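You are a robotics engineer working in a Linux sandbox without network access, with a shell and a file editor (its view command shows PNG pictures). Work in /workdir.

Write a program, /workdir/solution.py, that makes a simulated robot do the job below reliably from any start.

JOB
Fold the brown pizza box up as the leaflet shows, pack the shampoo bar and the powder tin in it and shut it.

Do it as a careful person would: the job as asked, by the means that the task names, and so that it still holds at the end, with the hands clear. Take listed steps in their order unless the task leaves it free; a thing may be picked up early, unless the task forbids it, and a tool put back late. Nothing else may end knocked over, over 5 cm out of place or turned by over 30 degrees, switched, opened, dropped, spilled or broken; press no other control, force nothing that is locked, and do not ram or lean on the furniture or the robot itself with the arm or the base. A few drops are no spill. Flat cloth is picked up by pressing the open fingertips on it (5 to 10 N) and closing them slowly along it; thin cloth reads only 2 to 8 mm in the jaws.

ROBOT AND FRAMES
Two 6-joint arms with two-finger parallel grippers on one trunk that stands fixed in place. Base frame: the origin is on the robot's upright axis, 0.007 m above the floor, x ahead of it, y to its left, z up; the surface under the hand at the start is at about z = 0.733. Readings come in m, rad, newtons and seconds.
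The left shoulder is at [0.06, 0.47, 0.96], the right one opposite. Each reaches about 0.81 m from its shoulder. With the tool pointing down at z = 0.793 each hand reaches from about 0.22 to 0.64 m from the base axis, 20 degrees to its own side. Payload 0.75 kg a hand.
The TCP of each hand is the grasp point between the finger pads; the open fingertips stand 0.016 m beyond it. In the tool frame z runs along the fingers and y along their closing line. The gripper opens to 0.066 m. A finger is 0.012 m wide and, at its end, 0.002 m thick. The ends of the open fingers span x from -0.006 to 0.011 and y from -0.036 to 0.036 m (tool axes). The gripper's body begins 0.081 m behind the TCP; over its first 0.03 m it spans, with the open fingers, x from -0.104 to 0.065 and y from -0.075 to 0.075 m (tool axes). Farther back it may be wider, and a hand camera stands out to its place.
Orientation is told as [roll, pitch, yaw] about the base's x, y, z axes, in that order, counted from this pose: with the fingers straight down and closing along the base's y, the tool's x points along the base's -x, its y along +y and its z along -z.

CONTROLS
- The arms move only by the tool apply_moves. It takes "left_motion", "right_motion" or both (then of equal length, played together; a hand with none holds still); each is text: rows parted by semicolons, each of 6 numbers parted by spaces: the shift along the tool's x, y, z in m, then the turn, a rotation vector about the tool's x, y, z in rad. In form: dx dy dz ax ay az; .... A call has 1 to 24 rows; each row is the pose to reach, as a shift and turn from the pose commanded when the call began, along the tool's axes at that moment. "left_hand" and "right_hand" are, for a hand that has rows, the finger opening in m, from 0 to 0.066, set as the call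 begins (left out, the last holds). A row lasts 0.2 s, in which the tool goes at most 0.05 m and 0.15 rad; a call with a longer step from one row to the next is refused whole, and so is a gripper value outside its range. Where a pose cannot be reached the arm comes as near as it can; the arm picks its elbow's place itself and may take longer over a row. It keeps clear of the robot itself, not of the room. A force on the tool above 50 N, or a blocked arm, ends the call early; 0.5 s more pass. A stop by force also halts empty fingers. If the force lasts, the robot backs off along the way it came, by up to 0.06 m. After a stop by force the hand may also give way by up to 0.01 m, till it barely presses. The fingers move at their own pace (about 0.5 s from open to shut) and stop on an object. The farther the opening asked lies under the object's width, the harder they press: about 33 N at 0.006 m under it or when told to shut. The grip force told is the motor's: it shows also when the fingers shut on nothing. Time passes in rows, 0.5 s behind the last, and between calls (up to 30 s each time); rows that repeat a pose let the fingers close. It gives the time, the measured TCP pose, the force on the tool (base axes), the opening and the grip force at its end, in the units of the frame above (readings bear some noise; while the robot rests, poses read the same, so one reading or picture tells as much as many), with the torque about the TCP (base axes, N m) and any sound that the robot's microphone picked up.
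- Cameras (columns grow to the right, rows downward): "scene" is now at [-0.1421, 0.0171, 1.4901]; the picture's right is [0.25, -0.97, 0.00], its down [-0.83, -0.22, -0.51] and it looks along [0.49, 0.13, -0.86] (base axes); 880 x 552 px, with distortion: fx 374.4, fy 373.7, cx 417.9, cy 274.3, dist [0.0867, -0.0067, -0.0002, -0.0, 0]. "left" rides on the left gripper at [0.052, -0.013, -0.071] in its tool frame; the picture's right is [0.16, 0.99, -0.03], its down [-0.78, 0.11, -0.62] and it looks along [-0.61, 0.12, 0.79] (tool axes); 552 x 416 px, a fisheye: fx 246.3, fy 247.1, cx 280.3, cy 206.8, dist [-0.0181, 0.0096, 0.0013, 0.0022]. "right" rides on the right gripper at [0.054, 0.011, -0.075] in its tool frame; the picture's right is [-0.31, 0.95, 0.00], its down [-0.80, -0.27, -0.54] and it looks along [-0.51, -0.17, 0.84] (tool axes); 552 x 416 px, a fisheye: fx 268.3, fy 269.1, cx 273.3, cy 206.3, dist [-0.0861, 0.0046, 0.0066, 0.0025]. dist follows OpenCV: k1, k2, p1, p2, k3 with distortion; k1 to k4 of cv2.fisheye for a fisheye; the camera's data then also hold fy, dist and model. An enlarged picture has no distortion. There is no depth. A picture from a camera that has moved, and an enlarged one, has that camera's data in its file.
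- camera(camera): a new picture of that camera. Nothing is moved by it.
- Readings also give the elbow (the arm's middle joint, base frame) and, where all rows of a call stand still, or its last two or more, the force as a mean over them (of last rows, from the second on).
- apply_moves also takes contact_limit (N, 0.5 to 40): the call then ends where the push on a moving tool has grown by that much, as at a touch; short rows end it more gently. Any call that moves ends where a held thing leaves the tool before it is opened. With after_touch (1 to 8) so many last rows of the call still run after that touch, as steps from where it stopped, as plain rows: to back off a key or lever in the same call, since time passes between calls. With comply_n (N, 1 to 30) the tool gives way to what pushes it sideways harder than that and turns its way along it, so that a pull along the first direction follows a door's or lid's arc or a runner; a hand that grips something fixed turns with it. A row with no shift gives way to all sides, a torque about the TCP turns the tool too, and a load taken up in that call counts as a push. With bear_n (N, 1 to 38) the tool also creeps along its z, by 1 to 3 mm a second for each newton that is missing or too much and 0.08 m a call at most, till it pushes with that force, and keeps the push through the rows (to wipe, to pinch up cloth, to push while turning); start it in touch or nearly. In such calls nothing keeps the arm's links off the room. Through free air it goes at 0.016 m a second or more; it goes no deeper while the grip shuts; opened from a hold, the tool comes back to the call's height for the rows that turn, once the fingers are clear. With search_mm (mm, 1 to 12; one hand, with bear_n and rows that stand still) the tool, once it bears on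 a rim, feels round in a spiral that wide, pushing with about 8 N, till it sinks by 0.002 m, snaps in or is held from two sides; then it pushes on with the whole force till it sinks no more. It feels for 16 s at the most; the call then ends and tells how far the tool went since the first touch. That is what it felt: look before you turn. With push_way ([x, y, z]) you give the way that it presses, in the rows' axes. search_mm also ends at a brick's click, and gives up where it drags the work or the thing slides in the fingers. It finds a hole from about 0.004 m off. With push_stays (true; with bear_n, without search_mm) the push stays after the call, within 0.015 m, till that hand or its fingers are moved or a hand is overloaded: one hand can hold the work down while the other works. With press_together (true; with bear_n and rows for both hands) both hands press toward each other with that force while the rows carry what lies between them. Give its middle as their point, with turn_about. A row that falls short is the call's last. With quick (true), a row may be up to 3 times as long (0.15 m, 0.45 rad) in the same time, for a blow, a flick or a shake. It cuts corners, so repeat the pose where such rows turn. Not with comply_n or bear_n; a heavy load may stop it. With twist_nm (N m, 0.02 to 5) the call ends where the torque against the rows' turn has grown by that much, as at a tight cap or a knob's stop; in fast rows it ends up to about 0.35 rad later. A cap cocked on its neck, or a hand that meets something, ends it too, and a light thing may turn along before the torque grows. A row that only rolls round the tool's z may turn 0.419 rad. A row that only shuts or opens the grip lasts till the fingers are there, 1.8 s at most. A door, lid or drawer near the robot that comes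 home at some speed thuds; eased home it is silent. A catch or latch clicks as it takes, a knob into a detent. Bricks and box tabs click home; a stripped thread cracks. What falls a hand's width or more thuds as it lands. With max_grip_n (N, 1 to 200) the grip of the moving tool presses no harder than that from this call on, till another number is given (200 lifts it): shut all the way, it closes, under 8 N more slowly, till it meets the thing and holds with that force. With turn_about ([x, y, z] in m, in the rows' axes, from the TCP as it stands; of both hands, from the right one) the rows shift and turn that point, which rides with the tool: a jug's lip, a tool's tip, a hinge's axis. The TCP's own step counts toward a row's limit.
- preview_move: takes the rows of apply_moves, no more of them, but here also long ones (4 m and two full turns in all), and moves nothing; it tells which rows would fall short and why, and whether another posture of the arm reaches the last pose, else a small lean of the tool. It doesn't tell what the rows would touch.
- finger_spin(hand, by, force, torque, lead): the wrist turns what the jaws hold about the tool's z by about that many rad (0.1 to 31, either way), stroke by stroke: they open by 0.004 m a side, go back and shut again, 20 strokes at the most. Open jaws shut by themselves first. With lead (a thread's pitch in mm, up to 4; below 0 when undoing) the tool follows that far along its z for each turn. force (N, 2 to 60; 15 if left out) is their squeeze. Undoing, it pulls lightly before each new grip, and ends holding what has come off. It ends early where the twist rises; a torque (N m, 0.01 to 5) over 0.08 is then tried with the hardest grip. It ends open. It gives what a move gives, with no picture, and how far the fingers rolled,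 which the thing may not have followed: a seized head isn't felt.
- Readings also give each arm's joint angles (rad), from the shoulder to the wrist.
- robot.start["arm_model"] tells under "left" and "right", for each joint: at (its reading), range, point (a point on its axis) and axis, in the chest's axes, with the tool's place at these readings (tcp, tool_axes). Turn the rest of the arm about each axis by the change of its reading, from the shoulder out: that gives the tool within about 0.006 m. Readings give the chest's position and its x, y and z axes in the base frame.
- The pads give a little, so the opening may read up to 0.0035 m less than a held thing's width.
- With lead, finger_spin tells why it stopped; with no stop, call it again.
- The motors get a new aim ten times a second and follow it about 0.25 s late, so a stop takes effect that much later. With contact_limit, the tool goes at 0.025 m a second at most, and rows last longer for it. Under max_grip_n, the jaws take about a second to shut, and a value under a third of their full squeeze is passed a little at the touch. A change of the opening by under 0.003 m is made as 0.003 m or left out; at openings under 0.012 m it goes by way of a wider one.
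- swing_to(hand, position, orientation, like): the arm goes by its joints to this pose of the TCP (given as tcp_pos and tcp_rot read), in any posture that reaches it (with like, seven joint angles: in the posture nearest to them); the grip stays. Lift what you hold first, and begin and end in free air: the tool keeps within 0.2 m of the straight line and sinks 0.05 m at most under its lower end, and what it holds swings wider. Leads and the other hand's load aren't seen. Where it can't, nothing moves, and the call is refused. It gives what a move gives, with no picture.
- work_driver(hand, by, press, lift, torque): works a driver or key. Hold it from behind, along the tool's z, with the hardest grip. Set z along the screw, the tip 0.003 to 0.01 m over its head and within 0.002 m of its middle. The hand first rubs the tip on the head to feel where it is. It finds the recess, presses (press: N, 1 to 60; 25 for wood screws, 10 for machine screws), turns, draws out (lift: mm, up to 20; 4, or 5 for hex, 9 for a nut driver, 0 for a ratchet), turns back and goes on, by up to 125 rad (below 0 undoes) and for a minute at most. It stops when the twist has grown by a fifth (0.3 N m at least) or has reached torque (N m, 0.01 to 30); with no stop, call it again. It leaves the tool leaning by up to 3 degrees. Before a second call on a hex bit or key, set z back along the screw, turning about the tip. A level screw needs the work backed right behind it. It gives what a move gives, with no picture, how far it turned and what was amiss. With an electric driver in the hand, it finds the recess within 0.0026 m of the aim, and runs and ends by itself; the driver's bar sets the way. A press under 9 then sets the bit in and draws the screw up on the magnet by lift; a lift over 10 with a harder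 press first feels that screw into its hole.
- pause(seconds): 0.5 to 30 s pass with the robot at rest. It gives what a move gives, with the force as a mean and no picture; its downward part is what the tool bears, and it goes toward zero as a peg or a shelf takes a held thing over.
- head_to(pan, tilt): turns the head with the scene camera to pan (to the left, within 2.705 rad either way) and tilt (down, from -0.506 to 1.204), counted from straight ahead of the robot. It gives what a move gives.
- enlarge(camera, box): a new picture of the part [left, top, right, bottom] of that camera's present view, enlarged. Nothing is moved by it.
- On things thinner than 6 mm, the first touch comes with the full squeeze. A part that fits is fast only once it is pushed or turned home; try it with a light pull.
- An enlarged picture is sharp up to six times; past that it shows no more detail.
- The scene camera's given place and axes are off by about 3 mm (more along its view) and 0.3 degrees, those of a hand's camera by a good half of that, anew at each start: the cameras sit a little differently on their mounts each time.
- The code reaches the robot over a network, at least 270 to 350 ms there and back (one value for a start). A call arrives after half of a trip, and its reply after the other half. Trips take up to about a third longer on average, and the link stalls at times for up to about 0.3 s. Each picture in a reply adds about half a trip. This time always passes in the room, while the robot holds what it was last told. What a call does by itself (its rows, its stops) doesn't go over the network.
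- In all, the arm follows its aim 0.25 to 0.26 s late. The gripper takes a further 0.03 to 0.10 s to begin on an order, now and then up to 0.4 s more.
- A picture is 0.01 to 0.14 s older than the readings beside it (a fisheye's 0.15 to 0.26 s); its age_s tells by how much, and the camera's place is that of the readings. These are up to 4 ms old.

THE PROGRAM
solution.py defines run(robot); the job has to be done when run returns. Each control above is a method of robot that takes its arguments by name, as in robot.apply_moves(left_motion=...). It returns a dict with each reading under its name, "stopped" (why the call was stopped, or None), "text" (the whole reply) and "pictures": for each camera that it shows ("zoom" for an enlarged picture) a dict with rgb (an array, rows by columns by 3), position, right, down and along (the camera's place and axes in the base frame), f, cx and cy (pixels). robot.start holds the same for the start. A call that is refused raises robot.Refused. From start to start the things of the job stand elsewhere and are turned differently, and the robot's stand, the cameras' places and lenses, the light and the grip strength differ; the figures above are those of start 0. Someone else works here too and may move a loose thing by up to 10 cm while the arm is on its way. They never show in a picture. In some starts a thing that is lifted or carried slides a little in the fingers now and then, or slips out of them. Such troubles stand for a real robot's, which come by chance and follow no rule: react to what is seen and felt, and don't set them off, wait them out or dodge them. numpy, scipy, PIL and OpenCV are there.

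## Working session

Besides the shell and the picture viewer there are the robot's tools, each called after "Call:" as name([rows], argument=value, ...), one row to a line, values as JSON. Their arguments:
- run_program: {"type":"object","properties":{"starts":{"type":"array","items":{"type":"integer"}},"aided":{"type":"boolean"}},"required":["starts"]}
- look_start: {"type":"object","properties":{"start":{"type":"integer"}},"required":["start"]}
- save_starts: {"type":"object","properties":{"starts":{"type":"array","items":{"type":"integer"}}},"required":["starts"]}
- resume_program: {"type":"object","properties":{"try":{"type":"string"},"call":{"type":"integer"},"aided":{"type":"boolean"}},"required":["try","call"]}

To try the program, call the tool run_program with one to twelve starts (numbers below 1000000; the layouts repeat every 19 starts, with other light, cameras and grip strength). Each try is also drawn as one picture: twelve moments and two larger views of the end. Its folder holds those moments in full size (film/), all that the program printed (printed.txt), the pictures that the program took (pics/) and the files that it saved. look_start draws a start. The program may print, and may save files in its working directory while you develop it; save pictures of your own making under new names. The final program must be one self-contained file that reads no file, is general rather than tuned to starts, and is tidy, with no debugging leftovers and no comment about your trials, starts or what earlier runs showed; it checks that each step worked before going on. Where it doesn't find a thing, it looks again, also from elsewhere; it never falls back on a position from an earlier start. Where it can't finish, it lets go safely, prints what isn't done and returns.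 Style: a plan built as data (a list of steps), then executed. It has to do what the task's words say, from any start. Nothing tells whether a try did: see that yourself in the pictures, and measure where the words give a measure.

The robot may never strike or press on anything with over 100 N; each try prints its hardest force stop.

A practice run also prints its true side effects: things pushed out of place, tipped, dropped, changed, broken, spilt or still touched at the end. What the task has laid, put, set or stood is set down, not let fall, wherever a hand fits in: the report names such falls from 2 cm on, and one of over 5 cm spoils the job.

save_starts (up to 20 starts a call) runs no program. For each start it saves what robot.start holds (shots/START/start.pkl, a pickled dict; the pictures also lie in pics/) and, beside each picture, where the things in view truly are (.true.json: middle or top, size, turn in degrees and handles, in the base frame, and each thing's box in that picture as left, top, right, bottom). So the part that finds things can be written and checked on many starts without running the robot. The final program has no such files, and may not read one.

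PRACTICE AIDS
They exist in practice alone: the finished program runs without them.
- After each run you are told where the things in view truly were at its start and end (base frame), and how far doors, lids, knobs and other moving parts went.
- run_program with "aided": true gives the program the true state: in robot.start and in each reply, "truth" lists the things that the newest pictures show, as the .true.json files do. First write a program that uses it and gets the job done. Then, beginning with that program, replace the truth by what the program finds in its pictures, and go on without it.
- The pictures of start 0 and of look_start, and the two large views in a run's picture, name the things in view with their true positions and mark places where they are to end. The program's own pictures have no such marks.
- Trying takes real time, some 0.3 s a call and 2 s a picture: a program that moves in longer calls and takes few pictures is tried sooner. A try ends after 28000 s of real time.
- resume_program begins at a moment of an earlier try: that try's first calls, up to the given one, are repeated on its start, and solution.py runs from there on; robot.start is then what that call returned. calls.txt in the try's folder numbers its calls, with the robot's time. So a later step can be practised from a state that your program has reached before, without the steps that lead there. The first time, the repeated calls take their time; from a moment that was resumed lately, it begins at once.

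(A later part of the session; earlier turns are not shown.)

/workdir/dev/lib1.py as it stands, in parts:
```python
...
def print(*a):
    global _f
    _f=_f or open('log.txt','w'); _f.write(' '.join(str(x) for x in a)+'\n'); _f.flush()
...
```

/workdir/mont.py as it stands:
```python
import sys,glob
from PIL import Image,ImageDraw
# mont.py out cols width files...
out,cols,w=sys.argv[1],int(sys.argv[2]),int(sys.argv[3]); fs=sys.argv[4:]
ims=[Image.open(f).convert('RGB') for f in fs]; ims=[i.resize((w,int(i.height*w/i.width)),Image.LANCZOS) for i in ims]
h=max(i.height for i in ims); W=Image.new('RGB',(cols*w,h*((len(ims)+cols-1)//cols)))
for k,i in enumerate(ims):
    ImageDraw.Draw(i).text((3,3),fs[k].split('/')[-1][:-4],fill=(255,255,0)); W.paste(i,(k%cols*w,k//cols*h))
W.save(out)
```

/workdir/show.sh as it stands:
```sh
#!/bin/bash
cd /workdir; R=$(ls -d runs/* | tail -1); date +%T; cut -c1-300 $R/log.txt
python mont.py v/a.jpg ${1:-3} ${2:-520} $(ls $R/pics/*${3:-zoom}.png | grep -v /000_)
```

Call:
resume_program(try="037_start4", call=365, aided=true)

```text
start 4: the program ran to its end; ended at 943 s after 37 calls; force stops 0; side effects: none; picture: runs/041_start4/film.png
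truly, at the start (base frame, m): brown pizza box middle [0.344, -0.149, 0.746], turned 175.0 degrees; shampoo bar middle [0.433, 0.139, 0.759], turned 73.0 degrees; brown pizza box inside top [0.344, -0.151, 0.748], turned 175.0 degrees; powder tin middle [0.422, 0.228, 0.759], turned 35.0 degrees; brown pizza box right side middle [0.239, -0.14, 0.746], turned to -0.0 degrees (shut 90.0, open 0.0); brown pizza box front wall middle [0.353, -0.049, 0.746], turned to -0.0 degrees (shut 90.0, open 0.0); brown pizza box inner wall middle [0.358, 0.005, 0.746], turned to 0.0 degrees (shut 90.0, open 0.0); brown pizza box back wall middle [0.335, -0.25, 0.746], turned to -0.0 degrees (shut 90.0, open 0.0); brown pizza box right front ear middle [0.248, -0.038, 0.746], turned to -0.0 degrees (shut 90.0, open 0.0); brown pizza box wall top middle [0.356, -0.022, 0.746], turned to -0.0 degrees (shut 90.0, open 0.0); brown pizza box left side middle [0.449, -0.159, 0.746], turned to -0.0 degrees (shut 90.0, open 0.0); brown pizza box right back ear middle [0.23, -0.24, 0.746], turned to 0.0 degrees (shut 90.0, open 0.0); brown pizza box left front ear middle [0.458, -0.057, 0.746], turned to -0.0 degrees (shut 90.0, open 0.0); brown pizza box left back ear middle [0.44, -0.259, 0.746], turned to 0.0 degrees (shut 90.0, open 0.0); goods tray middle [0.444, 0.186, 0.751], turned 0.0 degrees; brown pizza box lid middle [0.326, -0.345, 0.746], turned to 0.0 degrees (shut 90.0, open 0.0)
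truly, at the end (base frame, m): brown pizza box middle [0.383, -0.129, 0.746], turned 179.0 degrees; shampoo bar middle [0.433, 0.139, 0.759], turned 73.0 degrees; brown pizza box inside top [0.382, -0.13, 0.748], turned 179.0 degrees; powder tin middle [0.422, 0.228, 0.759], turned 35.0 degrees; brown pizza box wall top middle [0.384, -0.055, 0.794], turned to 93.8 degrees (shut 90.0, open 0.0); brown pizza box back wall middle [0.381, -0.206, 0.771], turned to 87.5 degrees (shut 90.0, open 0.0); brown pizza box left back ear middle [0.436, -0.203, 0.77], turned to 89.4 degrees (shut 90.0, open 0.0); brown pizza box lid middle [0.382, -0.136, 0.791], turned to 95.1 degrees (shut 90.0, open 0.0); brown pizza box right back ear middle [0.326, -0.201, 0.77], turned to 89.4 degrees (shut 90.0, open 0.0); brown pizza box inner wall middle [0.384, -0.059, 0.77], turned to 85.3 degrees (shut 90.0, open 0.0); brown pizza box front wall middle [0.384, -0.052, 0.771], turned to 89.4 degrees (shut 90.0, open 0.0); brown pizza box lid flap middle [0.384, -0.063, 0.768], turned to 84.5 degrees (shut 90.0, open 0.0); brown pizza box right front ear middle [0.332, -0.054, 0.771], turned to 89.6 degrees (shut 90.0, open 0.0); brown pizza box left lid wing middle [0.46, -0.135, 0.773], turned to 89.2 degrees (shut 90.0, open 0.0); brown pizza box left side middle [0.464, -0.13, 0.771], turned to 89.8 degrees (shut 90.0, open 0.0); brown pizza box right lid wing middle [0.305, -0.132, 0.773], turned to 89.5 degrees (shut 90.0, open 0.0)
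truly, parts that move: brown pizza box right side turns from 90 (shut) to 0 (open) degrees: -0 at the start, -0 to 89.8 on the way, 89.8 at the end; brown pizza box front wall turns from 90 (shut) to 0 (open) degrees: -0 at the start, -0 to 89.7 on the way, 89.4 at the end; brown pizza box inner wall turns from 90 (shut) to 0 (open) degrees: 0 at the start, 0 to 85.5 on the way, 85.3 at the end; brown pizza box back wall turns from 90 (shut) to 0 (open) degrees: -0 at the start, -0 to 90.5 on the way, 87.5 at the end; brown pizza box right front ear turns from 90 (shut) to 0 (open) degrees: -0 at the start, -0 to 89.8 on the way, 89.6 at the end; brown pizza box wall top turns from 90 (shut) to 0 (open) degrees: -0 at the start, -0 to 94.9 on the way, 93.8 at the end; brown pizza box left side turns from 90 (shut) to 0 (open) degrees: -0 at the start, -0 to 89.8 on the way, 89.8 at the end; brown pizza box right back ear turns from 90 (shut) to 0 (open) degrees: 0 at the start, 0 to 90 on the way, 89.4 at the end
```

```bash
cd /workdir && ./show.sh 3 600 | sed 's/aim.*tip/tip/'
```

```text
10:48:01
anchor r 847.1 [ 1.5 -3.2 -1.5]
152 r tip [-0.2  1.7 97.1] F [-3. -4.  2.] box [0. 1. 2.] -180.0 0 w 59.8 0.1 [90.5, 59.6, 89.4, 89.8, 48.0]
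free r tip [  -1.4 -120.5  137.8] F [2. 0. 2.] box [0. 1. 2.] -180.0 0 w 59.8 0.0 [53.7, 31.0, 89.4, 89.8, 48.0]
anchor r 864.3 [ 2.8 -2.5 -2.7]
straddle r tip [ -0.8 -69.7  61.2] F [-4. -3.  2.] box [0. 0. 2.] -180.0 0 w 59.8 0.0 [87.4, 36.4, 89.4, 89.8, 48.0]
155 r tip [  0.7 -59.7  55.6] F [ 0. -2. -3.] box [0. 0. 2.] -180.0 0 w 59.7 0.1 [90.5, 59.3, 89.4, 89.8, 48.0]
off l tip [ -1.5 114.7 119. ] F [ 4. -5. -4.] box [0. 2. 2.] -180.0 0 w 66.0 0.1 [90.5, 57.3, 89.4, 89.8, 48.0]
near l tip [  1.6  78.9 110.1] F [-6.  8.  2.] box [1. 2. 2.] -180.0 0 w 66.0 0.0 [90.5, 54.7, 89.4, 89.8, 66.1]
85 l tip [-3.4 66.6 92.8] F [-4.  7.  4.] box [-3. -3.  2.] -179.0 0 w 66.0 0.0 [90.3, 58.7, 89.4, 89.8, 85.7]
108 l tip [-9.5 54.8 89. ] F [-5.  9.  3.] box [-4.  1.  2.] 179.0 0 w 66.0 0.0 [90.2, 57.5, 89.4, 89.7, 114.3]
161 l tip [-10.4  55.7  75.4] F [0. 1. 2.] box [-5.  2.  2.] 179.0 0 w 66.0 0.1 [90.5, 62.9, 89.3, 89.7, 121.7]
165 l tip [-11.5  57.2  65.5] F [ 1. -0.  3.] box [-5.  3.  2.] 179.0 0 w 66.0 0.1 [90.5, 66.0, 89.3, 89.7, 121.7]
169 l tip [-12.2  58.4  55.6] F [-0.  1.  2.] box [-5.  4.  2.] 179.0 0 w 66.0 0.2 [90.5, 69.5, 89.3, 89.7, 122.7]
back l tip [ 0.3 90.1 64.1] F [ 5. -6. -5.] box [-5. -1.  2.] 179.0 0 w 66.0 0.0 [86.4, 82.0, 89.3, 89.7, 92.1]
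press l tip [-0.2 53.8 49.3] F [-2.  1. 11.] box [-5. -1.  2.] 179.0 0 w 65.8 0.1 [87.5, 95.1, 89.3, 89.5, 84.5]
held l tip [-0.2 53.9 49.3] F [-2.  2. 11.] box [-5. -1.  2.] 179.0 0 w 65.8 0.1 [87.5, 95.1, 89.3, 89.5, 84.5]
up l tip [ -0.7  55.2 127. ] F [-1.  1. -4.] box [-4. -1.  2.] 179.0 0 w 66.0 0.1 [87.5, 95.1, 89.2, 89.5, 84.5]
later r tip [ -2.7 -81.1 102.4] F [ 5.  3. -4.] box [-4. -1.  2.] 179.0 0 w 59.8 0.1 [87.5, 95.1, 89.2, 89.5, 84.5]
```

View /workdir/v/a.jpg

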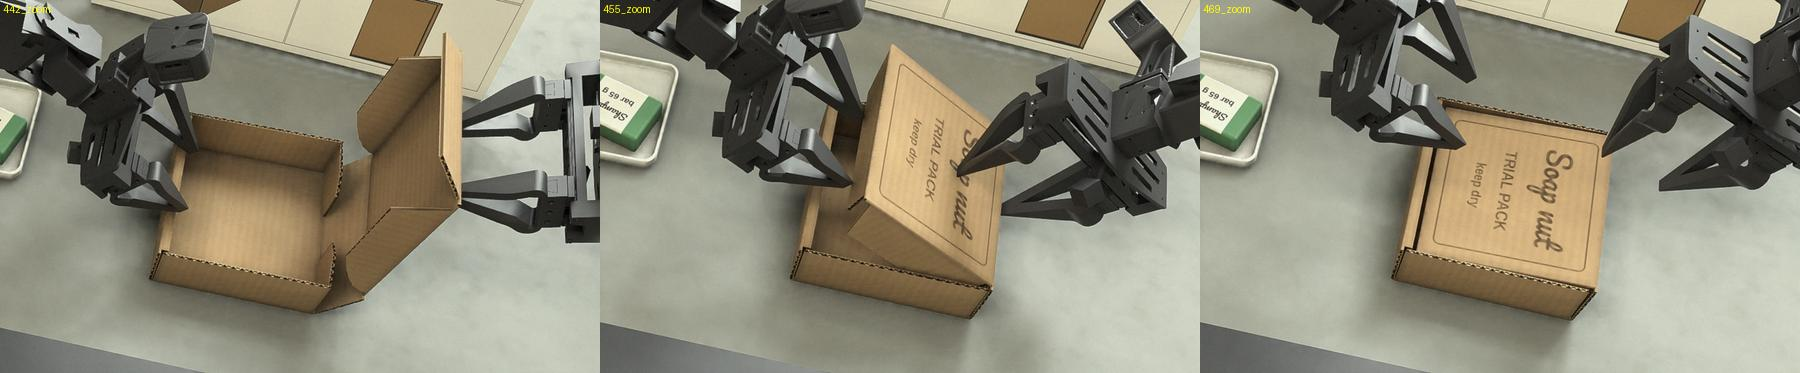

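Call:
save_starts(starts=[19,20,21,22,23,24,25,26,27,28,29,30,31,32,33,34,35,36,37])

```text
shots/19: start.pkl, pics/000_scene.true.json, pics/000_right.true.json, pics/000_left.true.json
shots/20: start.pkl, pics/000_scene.true.json, pics/000_right.true.json, pics/000_left.true.json
shots/21: start.pkl, pics/000_scene.true.json, pics/000_right.true.json, pics/000_left.true.json
shots/22: start.pkl, pics/000_scene.true.json, pics/000_right.true.json, pics/000_left.true.json
shots/23: start.pkl, pics/000_scene.true.json, pics/000_right.true.json, pics/000_left.true.json
shots/24: start.pkl, pics/000_scene.true.json, pics/000_right.true.json, pics/000_left.true.json
shots/25: start.pkl, pics/000_scene.true.json, pics/000_right.true.json, pics/000_left.true.json
shots/26: start.pkl, pics/000_scene.true.json, pics/000_right.true.json, pics/000_left.true.json
shots/27: start.pkl, pics/000_scene.true.json, pics/000_right.true.json, pics/000_left.true.json
shots/28: start.pkl, pics/000_scene.true.json, pics/000_right.true.json, pics/000_left.true.json
shots/29: start.pkl, pics/000_scene.true.json, pics/000_right.true.json, pics/000_left.true.json
shots/30: start.pkl, pics/000_scene.true.json, pics/000_right.true.json, pics/000_left.true.json
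shots/31: start.pkl, pics/000_scene.true.json, pics/000_right.true.json, pics/000_left.true.json
shots/32: start.pkl, pics/000_scene.true.json, pics/000_right.true.json, pics/000_left.true.json
shots/33: start.pkl, pics/000_scene.true.json, pics/000_right.true.json, pics/000_left.true.json
shots/34: start.pkl, pics/000_scene.true.json, pics/000_right.true.json, pics/000_left.true.json
shots/35: start.pkl, pics/000_scene.true.json, pics/000_right.true.json, pics/000_left.true.json
shots/36: start.pkl, pics/000_scene.true.json, pics/000_right.true.json, pics/000_left.true.json
shots/37: start.pkl, pics/000_scene.true.json, pics/000_right.true.json, pics/000_left.true.json
```

```bash
cd /workdir && python - <<'E'
import json,glob
for n in [0,19,1,20,3,22,4,23,17,36]:
    f=glob.glob(f'shots/{n}/pics/*scene.true.json')[0]
    T={t['name']:t for t in json.load(open(f))['things']}
    print(n,[(k.split()[-1],T[k].get('centre'),T[k].get('size'),T[k].get('yaw')) for k in('brown pizza box','shampoo bar','powder tin','goods tray') if k in T])
print([k for k in T if 'pizza' not in k])
E
cat dev/cal0.py dev/cal1.py dev/lay.py
```

```text
0 [('box', [0.433, -0.114, 0.735], [0.163, 0.153, 0.003], 138.0), ('bar', [0.553, 0.135, 0.748], [0.067, 0.044, 0.021], -179.0), ('tin', [0.465, 0.15, 0.747], [0.058, 0.058, 0.02], 108.0), ('tray', [0.517, 0.164, 0.739], [0.118, 0.183, 0.012], 79.0)]
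19 [('box', [0.433, -0.114, 0.735], [0.163, 0.153, 0.003], 138.0), ('bar', [0.553, 0.135, 0.748], [0.067, 0.044, 0.021], -179.0), ('tin', [0.465, 0.15, 0.747], [0.058, 0.058, 0.02], 108.0), ('tray', [0.517, 0.164, 0.739], [0.118, 0.183, 0.012], 79.0)]
1 [('box', [0.339, -0.315, 0.747], [0.163, 0.153, 0.003], 152.0), ('bar', [0.501, -0.033, 0.759], [0.078, 0.052, 0.019], 137.0), ('tin', [0.408, -0.048, 0.759], [0.056, 0.056, 0.019], 92.0)]
20 [('box', [0.339, -0.315, 0.747], [0.163, 0.153, 0.003], 152.0), ('bar', [0.501, -0.033, 0.759], [0.078, 0.052, 0.019], 137.0), ('tin', [0.408, -0.048, 0.759], [0.056, 0.056, 0.019], 92.0), ('tray', [0.459, -0.036, 0.751], [0.109, 0.183, 0.011], 95.0)]
3 [('box', [0.338, -0.251, 0.735], [0.163, 0.153, 0.003], 169.0), ('bar', [0.469, 0.029, 0.747], [0.067, 0.045, 0.019], -21.0), ('tin', [0.381, -0.008, 0.746], [0.059, 0.059, 0.019], -105.0)]
22 [('box', [0.338, -0.251, 0.735], [0.163, 0.153, 0.003], 169.0), ('bar', [0.469, 0.029, 0.747], [0.067, 0.045, 0.019], -21.0), ('tin', [0.381, -0.008, 0.746], [0.059, 0.059, 0.019], -105.0), ('tray', [0.431, 0.026, 0.739], [0.106, 0.202, 0.011], 106.0)]
4 [('box', [0.344, -0.149, 0.746], [0.163, 0.153, 0.003], 175.0), ('bar', [0.433, 0.139, 0.759], [0.077, 0.052, 0.02], 73.0), ('tin', [0.422, 0.228, 0.759], [0.052, 0.052, 0.02], 35.0), ('tray', [0.444, 0.186, 0.751], [0.118, 0.192, 0.011], 0.0)]
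23 [('box', [0.344, -0.149, 0.746], [0.163, 0.153, 0.003], 175.0), ('bar', [0.433, 0.139, 0.759], [0.077, 0.052, 0.02], 73.0), ('tin', [0.422, 0.228, 0.759], [0.052, 0.052, 0.02], 35.0), ('tray', [0.444, 0.186, 0.751], [0.118, 0.192, 0.011], 0.0)]
17 [('box', [0.448, -0.227, 0.737], [0.163, 0.153, 0.003], -152.0), ('bar', [0.377, 0.07, 0.75], [0.068, 0.046, 0.021], -54.0), ('tin', [0.473, 0.06, 0.749], [0.056, 0.056, 0.019], 175.0), ('tray', [0.421, 0.056, 0.741], [0.108, 0.204, 0.011], -95.0)]
36 [('box', [0.448, -0.227, 0.737], [0.163, 0.153, 0.003], -152.0), ('bar', [0.377, 0.07, 0.75], [0.068, 0.046, 0.021], -54.0), ('tin', [0.473, 0.06, 0.749], [0.056, 0.056, 0.019], 175.0), ('tray', [0.421, 0.056, 0.741], [0.108, 0.204, 0.011], -95.0)]
['shampoo bar', 'powder tin', 'goods tray']
import sys; sys.path.insert(0,'dev')
from lib0 import *
from scipy.optimize import least_squares
from scipy.ndimage import map_coordinates
half=[[(0,-177),(27.5,-177),(29,-180),(61,-180),(62,-177),(76,-177),(78.5,-131.4),(78.5,-124.6),(83,-124.6),(83,-82)],
 [(84.8,-78),(84.8,-132.3),(118.5,-132.3),(128,-112.5),(128,-74)],[(129.6,-73.3),(129.6,73.3)],[(128,74),(128,108),(118.5,128),(84.8,128),(84.8,78)],
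 [(81.5,78),(81.5,124.6)],[(79,131),(88,133),(97,140),(106,151),(117.5,174),(117.5,245),(79,260)],[(72.5,268),(61,306.5),(0,306.5)],
 [(26.5,-67.4),(63.5,-67.4),(63.5,-72.2),(26.5,-72.2),(26.5,-67.4)]]
P=[];N=[];ID=[];segs=[]
for l in half:
    for a,b in zip(l,l[1:]):
        a,b=np.array(a),np.array(b);L=np.linalg.norm(b-a);t=(b-a)/L;n=np.array([t[1],-t[0]])
        if L<4.5: continue
        segs.append((a,b))
        for s in np.linspace(2,L-2,max(1,int(L/2.5))):
            for m in (1,-1): P.append([m*(a+t*s)[0],(a+t*s)[1],1.5]);N.append([m*n[0],n[1],0]);ID.append(len(segs)-1)
P=np.array(P)/1000;N=np.array(N);ID=np.array(ID)
def finger(w,s):
    return np.array([[x+2.5,s*(w*500+y),z] for z,hx,y0,y1 in ((16,6,0,2),(-37,24,3,23),(-55,29,5,27),(-81,22,6,27)) for x in(-hx,hx) for y in(y0,y1)])/1000
def cam(m,p,R): m=dict(m);m['position']=p;m['right'],m['down'],m['along']=R.T;return m
def campose(m): return m['position'],np.stack([m['right'],m['down'],m['along']],1)
def fit(m,Pw,Nw,mask,name=None):
    rgb=m['rgb'].astype('f');c=cv2.GaussianBlur(rgb[...,0]-rgb[...,2],(0,0),.7)
    p0,Q0=campose(m);x=np.zeros(6)
    pr=lambda x,X:project(cam(m,p0+x[:3],rv(x[3:])@Q0),X)
    for rad in (25,25,15,15,8,5,3,3):
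        u=pr(x,Pw);t=pr(x,Pw+np.cross([0,0,1.],Nw)*1e-4)-u;n=np.stack([-t[:,1],t[:,0]],1);n/=np.linalg.norm(n,axis=1)[:,None]
        n*=np.sign(np.sum(n*(pr(x,Pw+Nw*1e-4)-u),1))[:,None]
        s=np.arange(-rad,rad+.01,.25);S=u[:,None]+s[None,:,None]*n[:,None]
        f=lambda im,S:map_coordinates(im,[S[...,1],S[...,0]],order=1)
        g=(f(c,S-n[:,None])-f(c,S+n[:,None]))*(f(mask,S)>.99)
        k=g.argmax(1);ok=(g.max(1)>12)&(f(mask,u)>.99)&(k>0)&(k<len(s)-1);E=u+s[k,None]*n
        r=least_squares(lambda x:np.r_[np.sum((pr(x,Pw[ok])-E[ok])*n[ok],1),x[:3]*rad*20],x,loss='cauchy',f_scale=rad/6,x_scale=.01);x=r.x
    res=r.fun[:-3]
    if name:
        im=cv2.resize(m['rgb'][...,::-1],None,fx=2,fy=2)
        for a in pr(x,Pw)[ok]: cv2.circle(im,tuple(((a+.5)*2-.5).round().astype(int)),1,(255,0,0),-1)
        cv2.imwrite(name,im)
    return p0+x[:3],rv(x[3:])@Q0,ok,E,n,np.median(abs(res))
if __name__=='__main__':
    log,z,T=pickle.load(open(sys.argv[1]+'/log.pkl','rb'))
    c=np.array(T['box']['centre']);d=np.array(T['lid']['centre'])-T['inner wall']['centre'];B=rz(np.arctan2(d[1],d[0])-np.pi/2)
    out=[]
    for i,e in enumerate(log):
        m=e['pic'];h=e['h'];r=e['r']
        if m is None: continue
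        p=np.array(r[h+'_tcp_pos']);R=Rot.from_euler('xyz',r[h+'_tcp_rot']).as_matrix()@R0
        mask=np.ones(m['rgb'].shape[:2],'f')
        for s in(1,-1):
            V=finger(.066,s);V=np.concatenate([V*a+V.mean(0)*0+np.roll(V,4,0)*(1-a) for a in(0,.3,.6)])
            cv2.fillConvexPoly(mask,cv2.convexHull(project(m,V@R.T+p).astype('i')),0)
        mask[cv2.blur(m['rgb'].max(2),(9,9))<15]=0
        mask=cv2.erode(mask,np.ones((13,13)))
        pc,Q,ok,E,n,res=fit(m,P@B.T+c,N@B.T,mask,f'v/c{len(out)}.png')
        p0,Q0=campose(m);D=Q@Q0.T;tip=p+R[:,2]*.016;tt=pc+D@(tip-p0)
        q=ik(h,p,R)
        print(h,ok.sum(),res.round(2),'tip',((tt-tip)*1000).round(1),'rot(arm frame)',np.degrees(rz(SG[h]*q[0]).T@rlog(D)).round(1),q.round(2))
        out.append(dict(h=h,p=p,R=R,q=q,m={k:v for k,v in m.items() if k!='rgb'},pc=pc,Q=Q,ok=ok,E=E,n=n,res=res,qc=ik(h,*e['cmd']),qprev=ik(h,*log[i-2]['cmd'])))
    pickle.dump((out,c,B),open(sys.argv[1]+'/fit.pkl','wb'))
import sys; sys.path.insert(0,'dev')
from cal0 import *
out,c,B=pickle.load(open(sys.argv[1]+'/fit.pkl','rb'))
def grav(h,q):
    s=SG[h]; A=rz(s*q[0]); e=SH[h]+L1*(A@ry(q[1]+A1))[:,2]; Bm=A@ry(q[1]+q[2]); w=e+L2*Bm[:,2]
    C=Bm@rz(s*q[3]); R=C@ry(q[4])@rz(s*q[5])
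    ax=np.array([s*A[:,2],A[:,1],A[:,1],s*Bm[:,2],C[:,1],s*R[:,2]]); at=np.array([SH[h],SH[h],e,w,w,w])
    t=np.zeros(6)
    for n,m,x in ((2,.8,SH[h]*.3+e*.7),(3,.75,e*.3+w*.7),(6,.75,w+.08*R[:,2]-.01*R[:,0])):
        t[:n]+=(np.cross(ax,x-at)@[0,0,-9.8*m])[:n]
    return t
for h in H:
    D=[e for e in out if e['h']==h]
    for name,act in (('off',[0]),('off+cam',[0,1]),('off+cam+base',[0,1,2]),('off+cam+grav',[0,1,3]),('off+cam+back',[0,1,4]),('off+cam+scale',[0,1,5]),('off+cam+grav+tanh',[0,1,3,6]),('off+cam+tanh',[0,1,6]),('off+cam+grav+back',[0,1,3,4]),('all',[0,1,2,3,4,6])):
        def res(y):
            x=np.zeros((7,6));x[act]=y.reshape(-1,6);o=[]
            for e in D:
                p0,Q0=campose(e['m']);t=e['R'].T@(p0-e['p'])+x[1,:3];Qt=rv(x[1,3:])@e['R'].T@Q0
                g=grav(h,e['q'])
                p,R=fk(h,e['q']+x[0]+x[3]*g+x[4]*np.sign(e['qc']-e['qprev'])+x[5]*e['q']+x[6]*np.tanh(g/.05))
                p=rv(x[2,3:])@(p-c)+c+x[2,:3];R=rv(x[2,3:])@R
                tip=Q0.T@(e['p']+.016*e['R'][:,2]-p0)
                o.append(np.r_[(p+R@(t+Qt@tip)-e['pc']-e['Q']@tip)*1000,np.degrees(rlog(R@Qt@e['Q'].T))*3])
            return np.r_[np.ravel(o),y*10,x[1]*100]
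        r=least_squares(res,np.zeros(6*len(act)));f=r.fun[:6*len(D)].reshape(-1,6)
        print(h,name,(f.std(0)/[1,1,1,3,3,3]).round(2))
        if name in('off+cam','off+cam+grav','off+cam+grav+tanh','all'): print((r.x.reshape(-1,6)*1000).round(1))
import sys; sys.path.insert(0,'dev')
from lib0 import *
import json
ims=[]
for i in range(19):
    T={}
    for c in ('scene','left','right'):
        for t in json.load(open(f'shots/{i}/pics/000_{c}.true.json'))['things']: T[t['name']]=t
    if i==0: print(list(T))
    s=pickle.load(open(f'shots/{i}/start.pkl','rb')); m=s['pictures']['scene']; z=T['brown pizza box']['centre'][2]
    k=300
    Y,X=np.meshgrid(0.55-np.arange(int(1.33*k))/k,0.85-np.arange(int(.8*k))/k)
    u=project(m,np.stack([X,Y,0*X+z],-1)).astype('f'); im=cv2.remap(m['rgb'][...,::-1].copy(),u[...,0],u[...,1],cv2.INTER_LINEAR)
    px=lambda p:(int((0.55-p[1])*k),int((0.85-p[0])*k))
    for h in H:
        for r in(.59,.76): cv2.circle(im,px(SH[h]),int(r*k),(255,0,0) if h=='left' else (0,0,255),1)
    for n,t in T.items():
        if 'size' in t and 'yaw' in t and (n=='brown pizza box' or 'pizza' not in n):
            c=np.array(t['centre']);R=Rz(t['yaw']);S=np.array(t['size'])/2
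            cv2.polylines(im,[np.array([px(c+R@(S*[a,b,0])) for a,b in((1,1),(1,-1),(-1,-1),(-1,1))])],True,(0,255,255),1)
    cv2.putText(im,str(i),(3,15),0,.6,(0,255,0),2); ims.append(im)
ims.append(0*im)
cv2.imwrite('v/a.jpg',np.vstack([np.hstack(ims[j:j+4]) for j in range(0,20,4)]))
```

```bash
cd /workdir && python dev/lay.py >/dev/null; python - <<'E'
import json,glob
for n in range(19):
    T={}
    for m in (n,n+19):
        for f in glob.glob(f'shots/{m}/pics/*.true.json'):
            for t in json.load(open(f))['things']: T[t['name']]=t
    print(n,*[(k.split()[-1],*T[k].get('centre')[:2],int(T[k].get('yaw')%360-180 if 'box' in k else T[k].get('yaw')%180))for k in('brown pizza box','goods tray','shampoo bar','powder tin') if k in T],[k for k in T if 'pizza' not in k and k not in('goods tray','shampoo bar','powder tin')])
E
```

```text
0 ('box', 0.433, -0.114, -42) ('tray', 0.517, 0.164, 79) ('bar', 0.553, 0.135, 1) ('tin', 0.465, 0.15, 108) []
1 ('box', 0.339, -0.315, -28) ('tray', 0.459, -0.036, 95) ('bar', 0.501, -0.033, 137) ('tin', 0.408, -0.048, 92) ['leaflet']
2 ('box', 0.41, -0.067, -3) ('tray', 0.478, 0.224, 74) ('bar', 0.423, 0.24, 81) ('tin', 0.528, 0.192, 124) ['laundry tub']
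3 ('box', 0.338, -0.251, -11) ('tray', 0.431, 0.026, 106) ('bar', 0.469, 0.029, 159) ('tin', 0.381, -0.008, 75) ['leaflet']
4 ('box', 0.344, -0.149, -5) ('tray', 0.444, 0.186, 0) ('bar', 0.433, 0.139, 73) ('tin', 0.422, 0.228, 35) []
5 ('box', 0.338, -0.111, 14) ('tray', 0.511, 0.192, 93) ('bar', 0.477, 0.174, 96) ('tin', 0.567, 0.211, 118) []
6 ('box', 0.471, -0.109, -2) ('tray', 0.312, 0.216, 10) ('bar', 0.306, 0.166, 76) ('tin', 0.29, 0.252, 19) ['laundry tub', 'checked towel']
7 ('box', 0.335, -0.117, 14) ('tray', 0.464, 0.139, 88) ('bar', 0.417, 0.14, 120) ('tin', 0.512, 0.115, 125) []
8 ('box', 0.43, -0.122, 35) ('tray', 0.376, 0.123, 89) ('bar', 0.397, 0.113, 59) ('tin', 0.334, 0.134, 45) []
9 ('box', 0.453, -0.006, 12) ('tray', 0.402, 0.263, 111) ('bar', 0.356, 0.249, 20) ('tin', 0.446, 0.269, 40) ['laundry tub']
10 ('box', 0.449, -0.085, -36) ('tray', 0.414, 0.156, 98) ('bar', 0.378, 0.162, 76) ('tin', 0.457, 0.185, 168) []
11 ('box', 0.347, -0.2, 8) ('tray', 0.375, 0.136, 124) ('bar', 0.338, 0.121, 32) ('tin', 0.41, 0.182, 169) ['leaflet']
12 ('box', 0.406, -0.24, -15) ('tray', 0.41, 0.085, 104) ('bar', 0.451, 0.083, 51) ('tin', 0.372, 0.098, 11) ['leaflet']
13 ('box', 0.384, -0.126, -8) ('tray', 0.401, 0.205, 174) ('bar', 0.375, 0.154, 81) ('tin', 0.428, 0.234, 58) []
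14 ('box', 0.416, -0.165, -3) ('tray', 0.406, 0.175, 84) ('bar', 0.34, 0.171, 94) ('tin', 0.467, 0.171, 117) []
15 ('box', 0.413, -0.088, 2) ('tray', 0.425, 0.244, 74) ('bar', 0.458, 0.24, 7) ('tin', 0.378, 0.234, 151) []
16 ('box', 0.402, -0.064, 24) ('tray', 0.349, 0.238, 114) ('bar', 0.327, 0.215, 175) ('tin', 0.401, 0.265, 77) []
17 ('box', 0.448, -0.227, 28) ('tray', 0.421, 0.056, 85) ('bar', 0.377, 0.07, 126) ('tin', 0.473, 0.06, 175) []
18 ('box', 0.345, -0.057, 26) ('tray', 0.35, 0.326, 80) ('bar', 0.299, 0.353, 163) ('tin', 0.415, 0.307, 126) ['laundry tub', 'checked towel']
```

View /workdir/v/a.jpg

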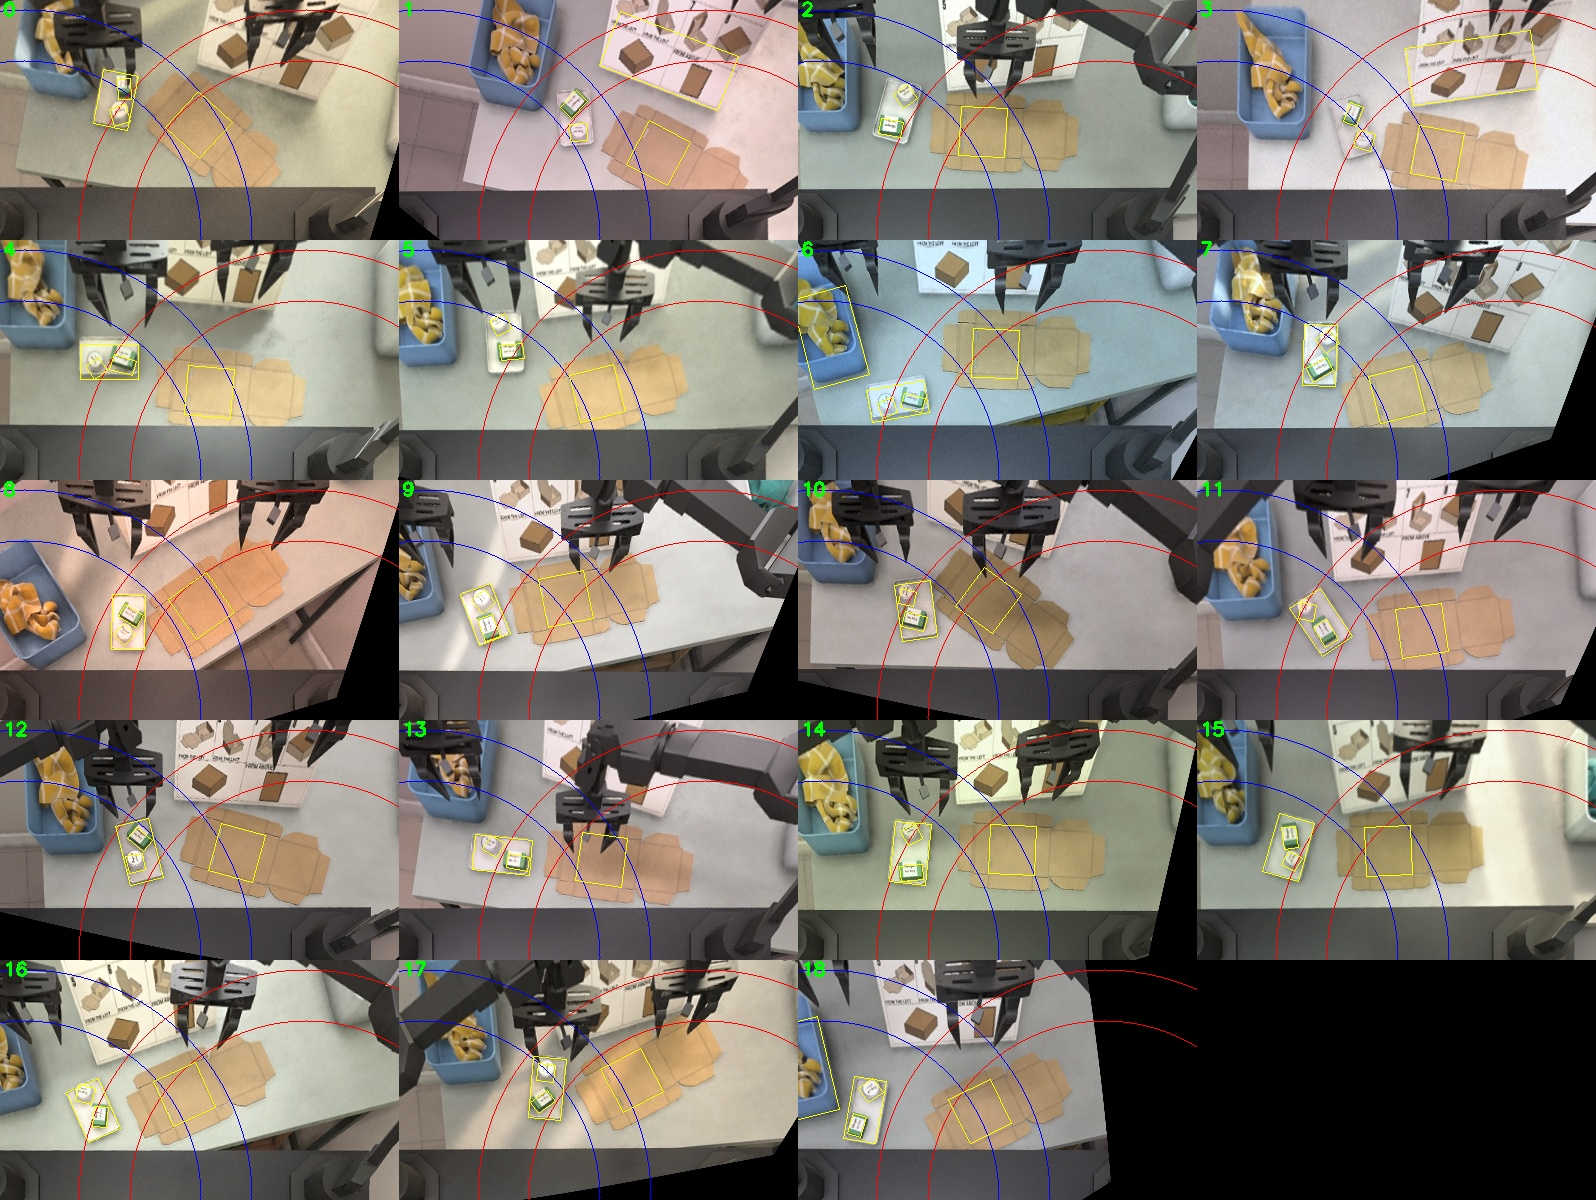

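```bash
cd /workdir && python - <<'E'
import json,glob,pickle
for n in (1,3,11,12):
    for f in glob.glob(f'shots/{n}/pics/*.true.json'):
        for t in json.load(open(f))['things']:
            if t['name']=='leaflet': print(n,{k:v for k,v in t.items() if k!='box'}); break
        else: continue
        break
s=pickle.load(open('shots/1/start.pkl','rb')); print([k for k in s]); print({k:v for k,v in s['pictures']['left'].items() if k!='rgb'})
import numpy as np
for h in('left','right'):
    P=np.array([pickle.load(open(f'shots/{n}/start.pkl','rb'))[h+'_tcp_pos'] for n in range(38)]); print(P.min(0),P.max(0))
E
cat dev/e11.py; cut -c1-150 runs/017_start4/log.txt | head -12; cut -c1-170 runs/018_start4/log.txt | head -12
```

```text
1 {'name': 'leaflet', 'centre': [0.646, -0.35, 0.879], 'size': [0.42, 0.193, 0.265], 'yaw': -111.0, 'tilt': 0, 'foot_top_z': [0.746, 1.011]}
3 {'name': 'leaflet', 'centre': [0.622, -0.367, 0.866], 'size': [0.42, 0.193, 0.265], 'yaw': -82.0, 'tilt': 0, 'foot_top_z': [0.733, 0.998]}
['stopped', 'text', 'time_s', 'left_tcp_pos', 'left_tcp_rot', 'left_contact_force', 'left_moment', 'left_gripper_width', 'left_gripper_force', 'left_joint angles', 'left_elbow', 'right_tcp_pos', 'right_tcp_rot', 'right_contact_force', 'right_moment', 'right_gripper_width', 'right_gripper_force', 'right_joint angles', 'right_elbow', 'chest position', 'chest axes', 'head pan, tilt', 'pictures', 'arm_model']
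{'position': array([0.3562, 0.5691, 1.0154]), 'right': array([-0.1683,  0.9856,  0.0166]), 'down': array([0.8077, 0.1282, 0.5754]), 'along': array([ 0.5649,  0.1103, -0.8177]), 'f': 260.0, 'cx': 272.7, 'cy': 205.5, 'fy': 260.8, 'dist': array([-0.029 ,  0.0284,  0.0021,  0.0016]), 'model': 'fisheye', 'age_s': 0.21}
[0.2616 0.0236 0.9294] [0.4702 0.6236 1.084 ]
[ 0.2767 -0.3892  0.937 ] [ 0.4573 -0.0089  1.0646]
def run(robot):
    b=Bot2(robot,OFF4); b.sc=b.cam('scene'); b.setbox(); P=b.P; h='right'; l='left'; K=ALL[:4]+ALL[6:9]
    swing(b,l,P(-30,260,110),b.B@tool(0,50,0))
    ratchet(b,h,(0,131.4),(0,1),45.6,1,'inner wall',0,gap=2,cycles=1); b.setbox()
    hold(b,h,(0,-25),tool(0,-20,90),15); b.setbox()
    def low(y,z,w,lean=50):
        R=tool(0,lean,0); return P(*(np.array([-10,y,z])-R[:,1]*w/2)),b.B@R
    swing(b,l,*low(190,50,66),grip=.066)
    b.mv(l,*low(190,8,66)); b.mv(l,*low(186,1,66),F=(0,0,-2),n=3); b.mv(l,*low(169,1,66),step=.004); b.st(l,'under',K)
    b.zoom(b.sc,P(0,100,30),73)
    b.mv(l,*low(*chain(15,18,36,3),66),F=(0,0,0),step=.006); b.st(l,15,K)
    for f,T,w in((28,22,66),(40,26,66),(52,30,66),(62,36,66),(70,50,66),(70,50,0),(78,70,0),(85,90,0),(88,100,0)):
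        b.mv(l,*low(*chain(f,T),w,55),step=.008,grip=w/1000); b.st(l,(f,T),K)
        if f in(40,78,88): b.zoom(b.sc,P(0,80,40),73)
anchor l 462.9 [1.5 3.9 4.6]
anchor r 467.3 [-1.2  1.6 -1.9]
close r aim [  0.  152.2   0.4] tip [ -4.4 157.2   0.9] F [ 1.  5. 21.] box [1. 3. 2.] -175.0 0 w 44.9 14.3 [0.9]
25 r aim [  0.  150.2  10.1] tip [ -7.  151.1  10.7] F [ 6.  8. 18.] box [-0. -2.  0.] -174.0 0 w 43.8 12.5 [21.9]
up r aim [  0.  156.9  58.7] tip [ -1.7 157.9  59. ] F [-8. -8.  1.] box [ 2. -2.  0.] -175.0 0 w 54.8 0.0 [4.6]
anchor r 487.9 [ 1.1 -3.5  5.3]
hold r aim [ -0.  -25.    4.7] tip [  0.2 -23.7   4.2] F [ 5. -0. 17.] box [ 1. -0.  2.] -175.0 0 w 65.7 0.0 []
anchor l 495.7 [-0.5 -2.9 -1.9]
under l aim [-10.  147.8  26.3] tip [ -2.6 152.2  26.8] F [-4.  9.  8.] box [-1.  0.  2.] -175.0 0 w 65.5 0.1 [75.2, 68.6, 64.9, 56.5, 0.6, -0.1, 5.3]
15 l aim [-10.  139.8  59.1] tip [ -6.4 143.3  54.2] F [ 0.  1. -7.] box [-1.  0.  2.] -175.0 0 w 66.0 0.0 [75.2, 68.6, 64.9, 56.5, 12.1, 5.8, 11.2]
(28, 22) l aim [-10.  129.6  82. ] tip [ -6.2 133.1  76.7] F [ 6. -5. -5.] box [-1.  0.  2.] -175.0 0 w 66.0 0.1 [75.2, 68.6, 64.9, 56.5, 23.9, 8.6, 1
(40, 26) l aim [-10.  114.5  97.1] tip [ -5.3 119.6  91.3] F [-0.  4. -5.] box [-1.  0.  2.] -175.0 0 w 66.0 0.0 [73.3, 65.9, 65.8, 58.6, 37.1, 8.5, 1
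anchor r 488.6 [ 1.3 -3.5  6.4]
hold r aim [-0.  -5.   4.7] tip [-0.6 -4.   4.5] F [ 3.  1. 15.] box [0. 0. 2.] -175.0 0 w 65.8 0.0 []
anchor l 496.3 [-1.3 -2.7 -1. ]
under l aim [-10.  153.4  12.4] tip [ -2.1 158.5  12.8] F [-5. 10.  8.] box [0. 0. 2.] -175.0 0 w 33.9 0.1 [75.2, 68.6, 64.9, 56.5, 1.5, 0.4, 6.0]
15 l aim [-10. 145.  43.] tip [ -5.8 149.1  37.4] F [ 0.  2. -7.] box [0. 0. 2.] -175.0 0 w 34.2 0.7 [75.2, 68.6, 64.9, 56.5, 12.2, 5.6, 10.9]
(28, 22) l aim [-10.  133.8  63.4] tip [ -5.2 138.2  57.7] F [ 5. -5. -5.] box [0. 0. 2.] -175.0 0 w 34.5 0.9 [75.2, 68.6, 64.9, 56.5, 22.6, 8.8, 14.2]
(45, 22) l aim [-10.  115.   77.4] tip [ -3.2 120.5  74.2] F [-6.  9.  2.] box [0. 0. 2.] -175.0 0 w 34.3 1.0 [72.4, 64.4, 67.1, 60.1, 40.0, 8.5, 13.7]
(65, 22) l aim [-10.   90.4  89.5] tip [-2.5 96.4 86.2] F [-4.  9.  2.] box [0. 0. 2.] -175.0 0 w 34.3 0.5 [68.4, 61.3, 76.1, 72.8, 60.1, 8.0, 13.1]
(80, 22) l aim [-10.   70.   94.3] tip [-3.3 75.4 91.7] F [-5. 11.  2.] box [0. 0. 2.] -175.0 0 w 34.2 0.3 [68.4, 61.3, 83.9, 82.5, 76.7, 7.3, 12.5]
(90, 25) l aim [-10.   54.1  94.3] tip [-3.2 59.4 92.3] F [-4. 11.  2.] box [0. 0. 2.] -175.0 0 w 34.2 0.7 [68.4, 61.3, 89.8, 90.8, 88.4, 7.1, 12.4]
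(90, 45) l aim [-10.   44.3  89.7] tip [-1.4 50.2 88.8] F [-5. 12.  4.] box [0. 0. 2.] -175.0 0 w 34.0 0.1 [68.4, 61.6, 105.9, 102.3, 96.0, 7.1, 12.4]
(90, 60) l aim [-10.   37.9  84.2] tip [-1.4 42.5 86. ] F [-6. 14.  5.] box [0. 0. 2.] -175.0 0 w 34.0 0.1 [67.7, 61.8, 118.5, 110.3, 99.3, 12.0, 16.1]
```

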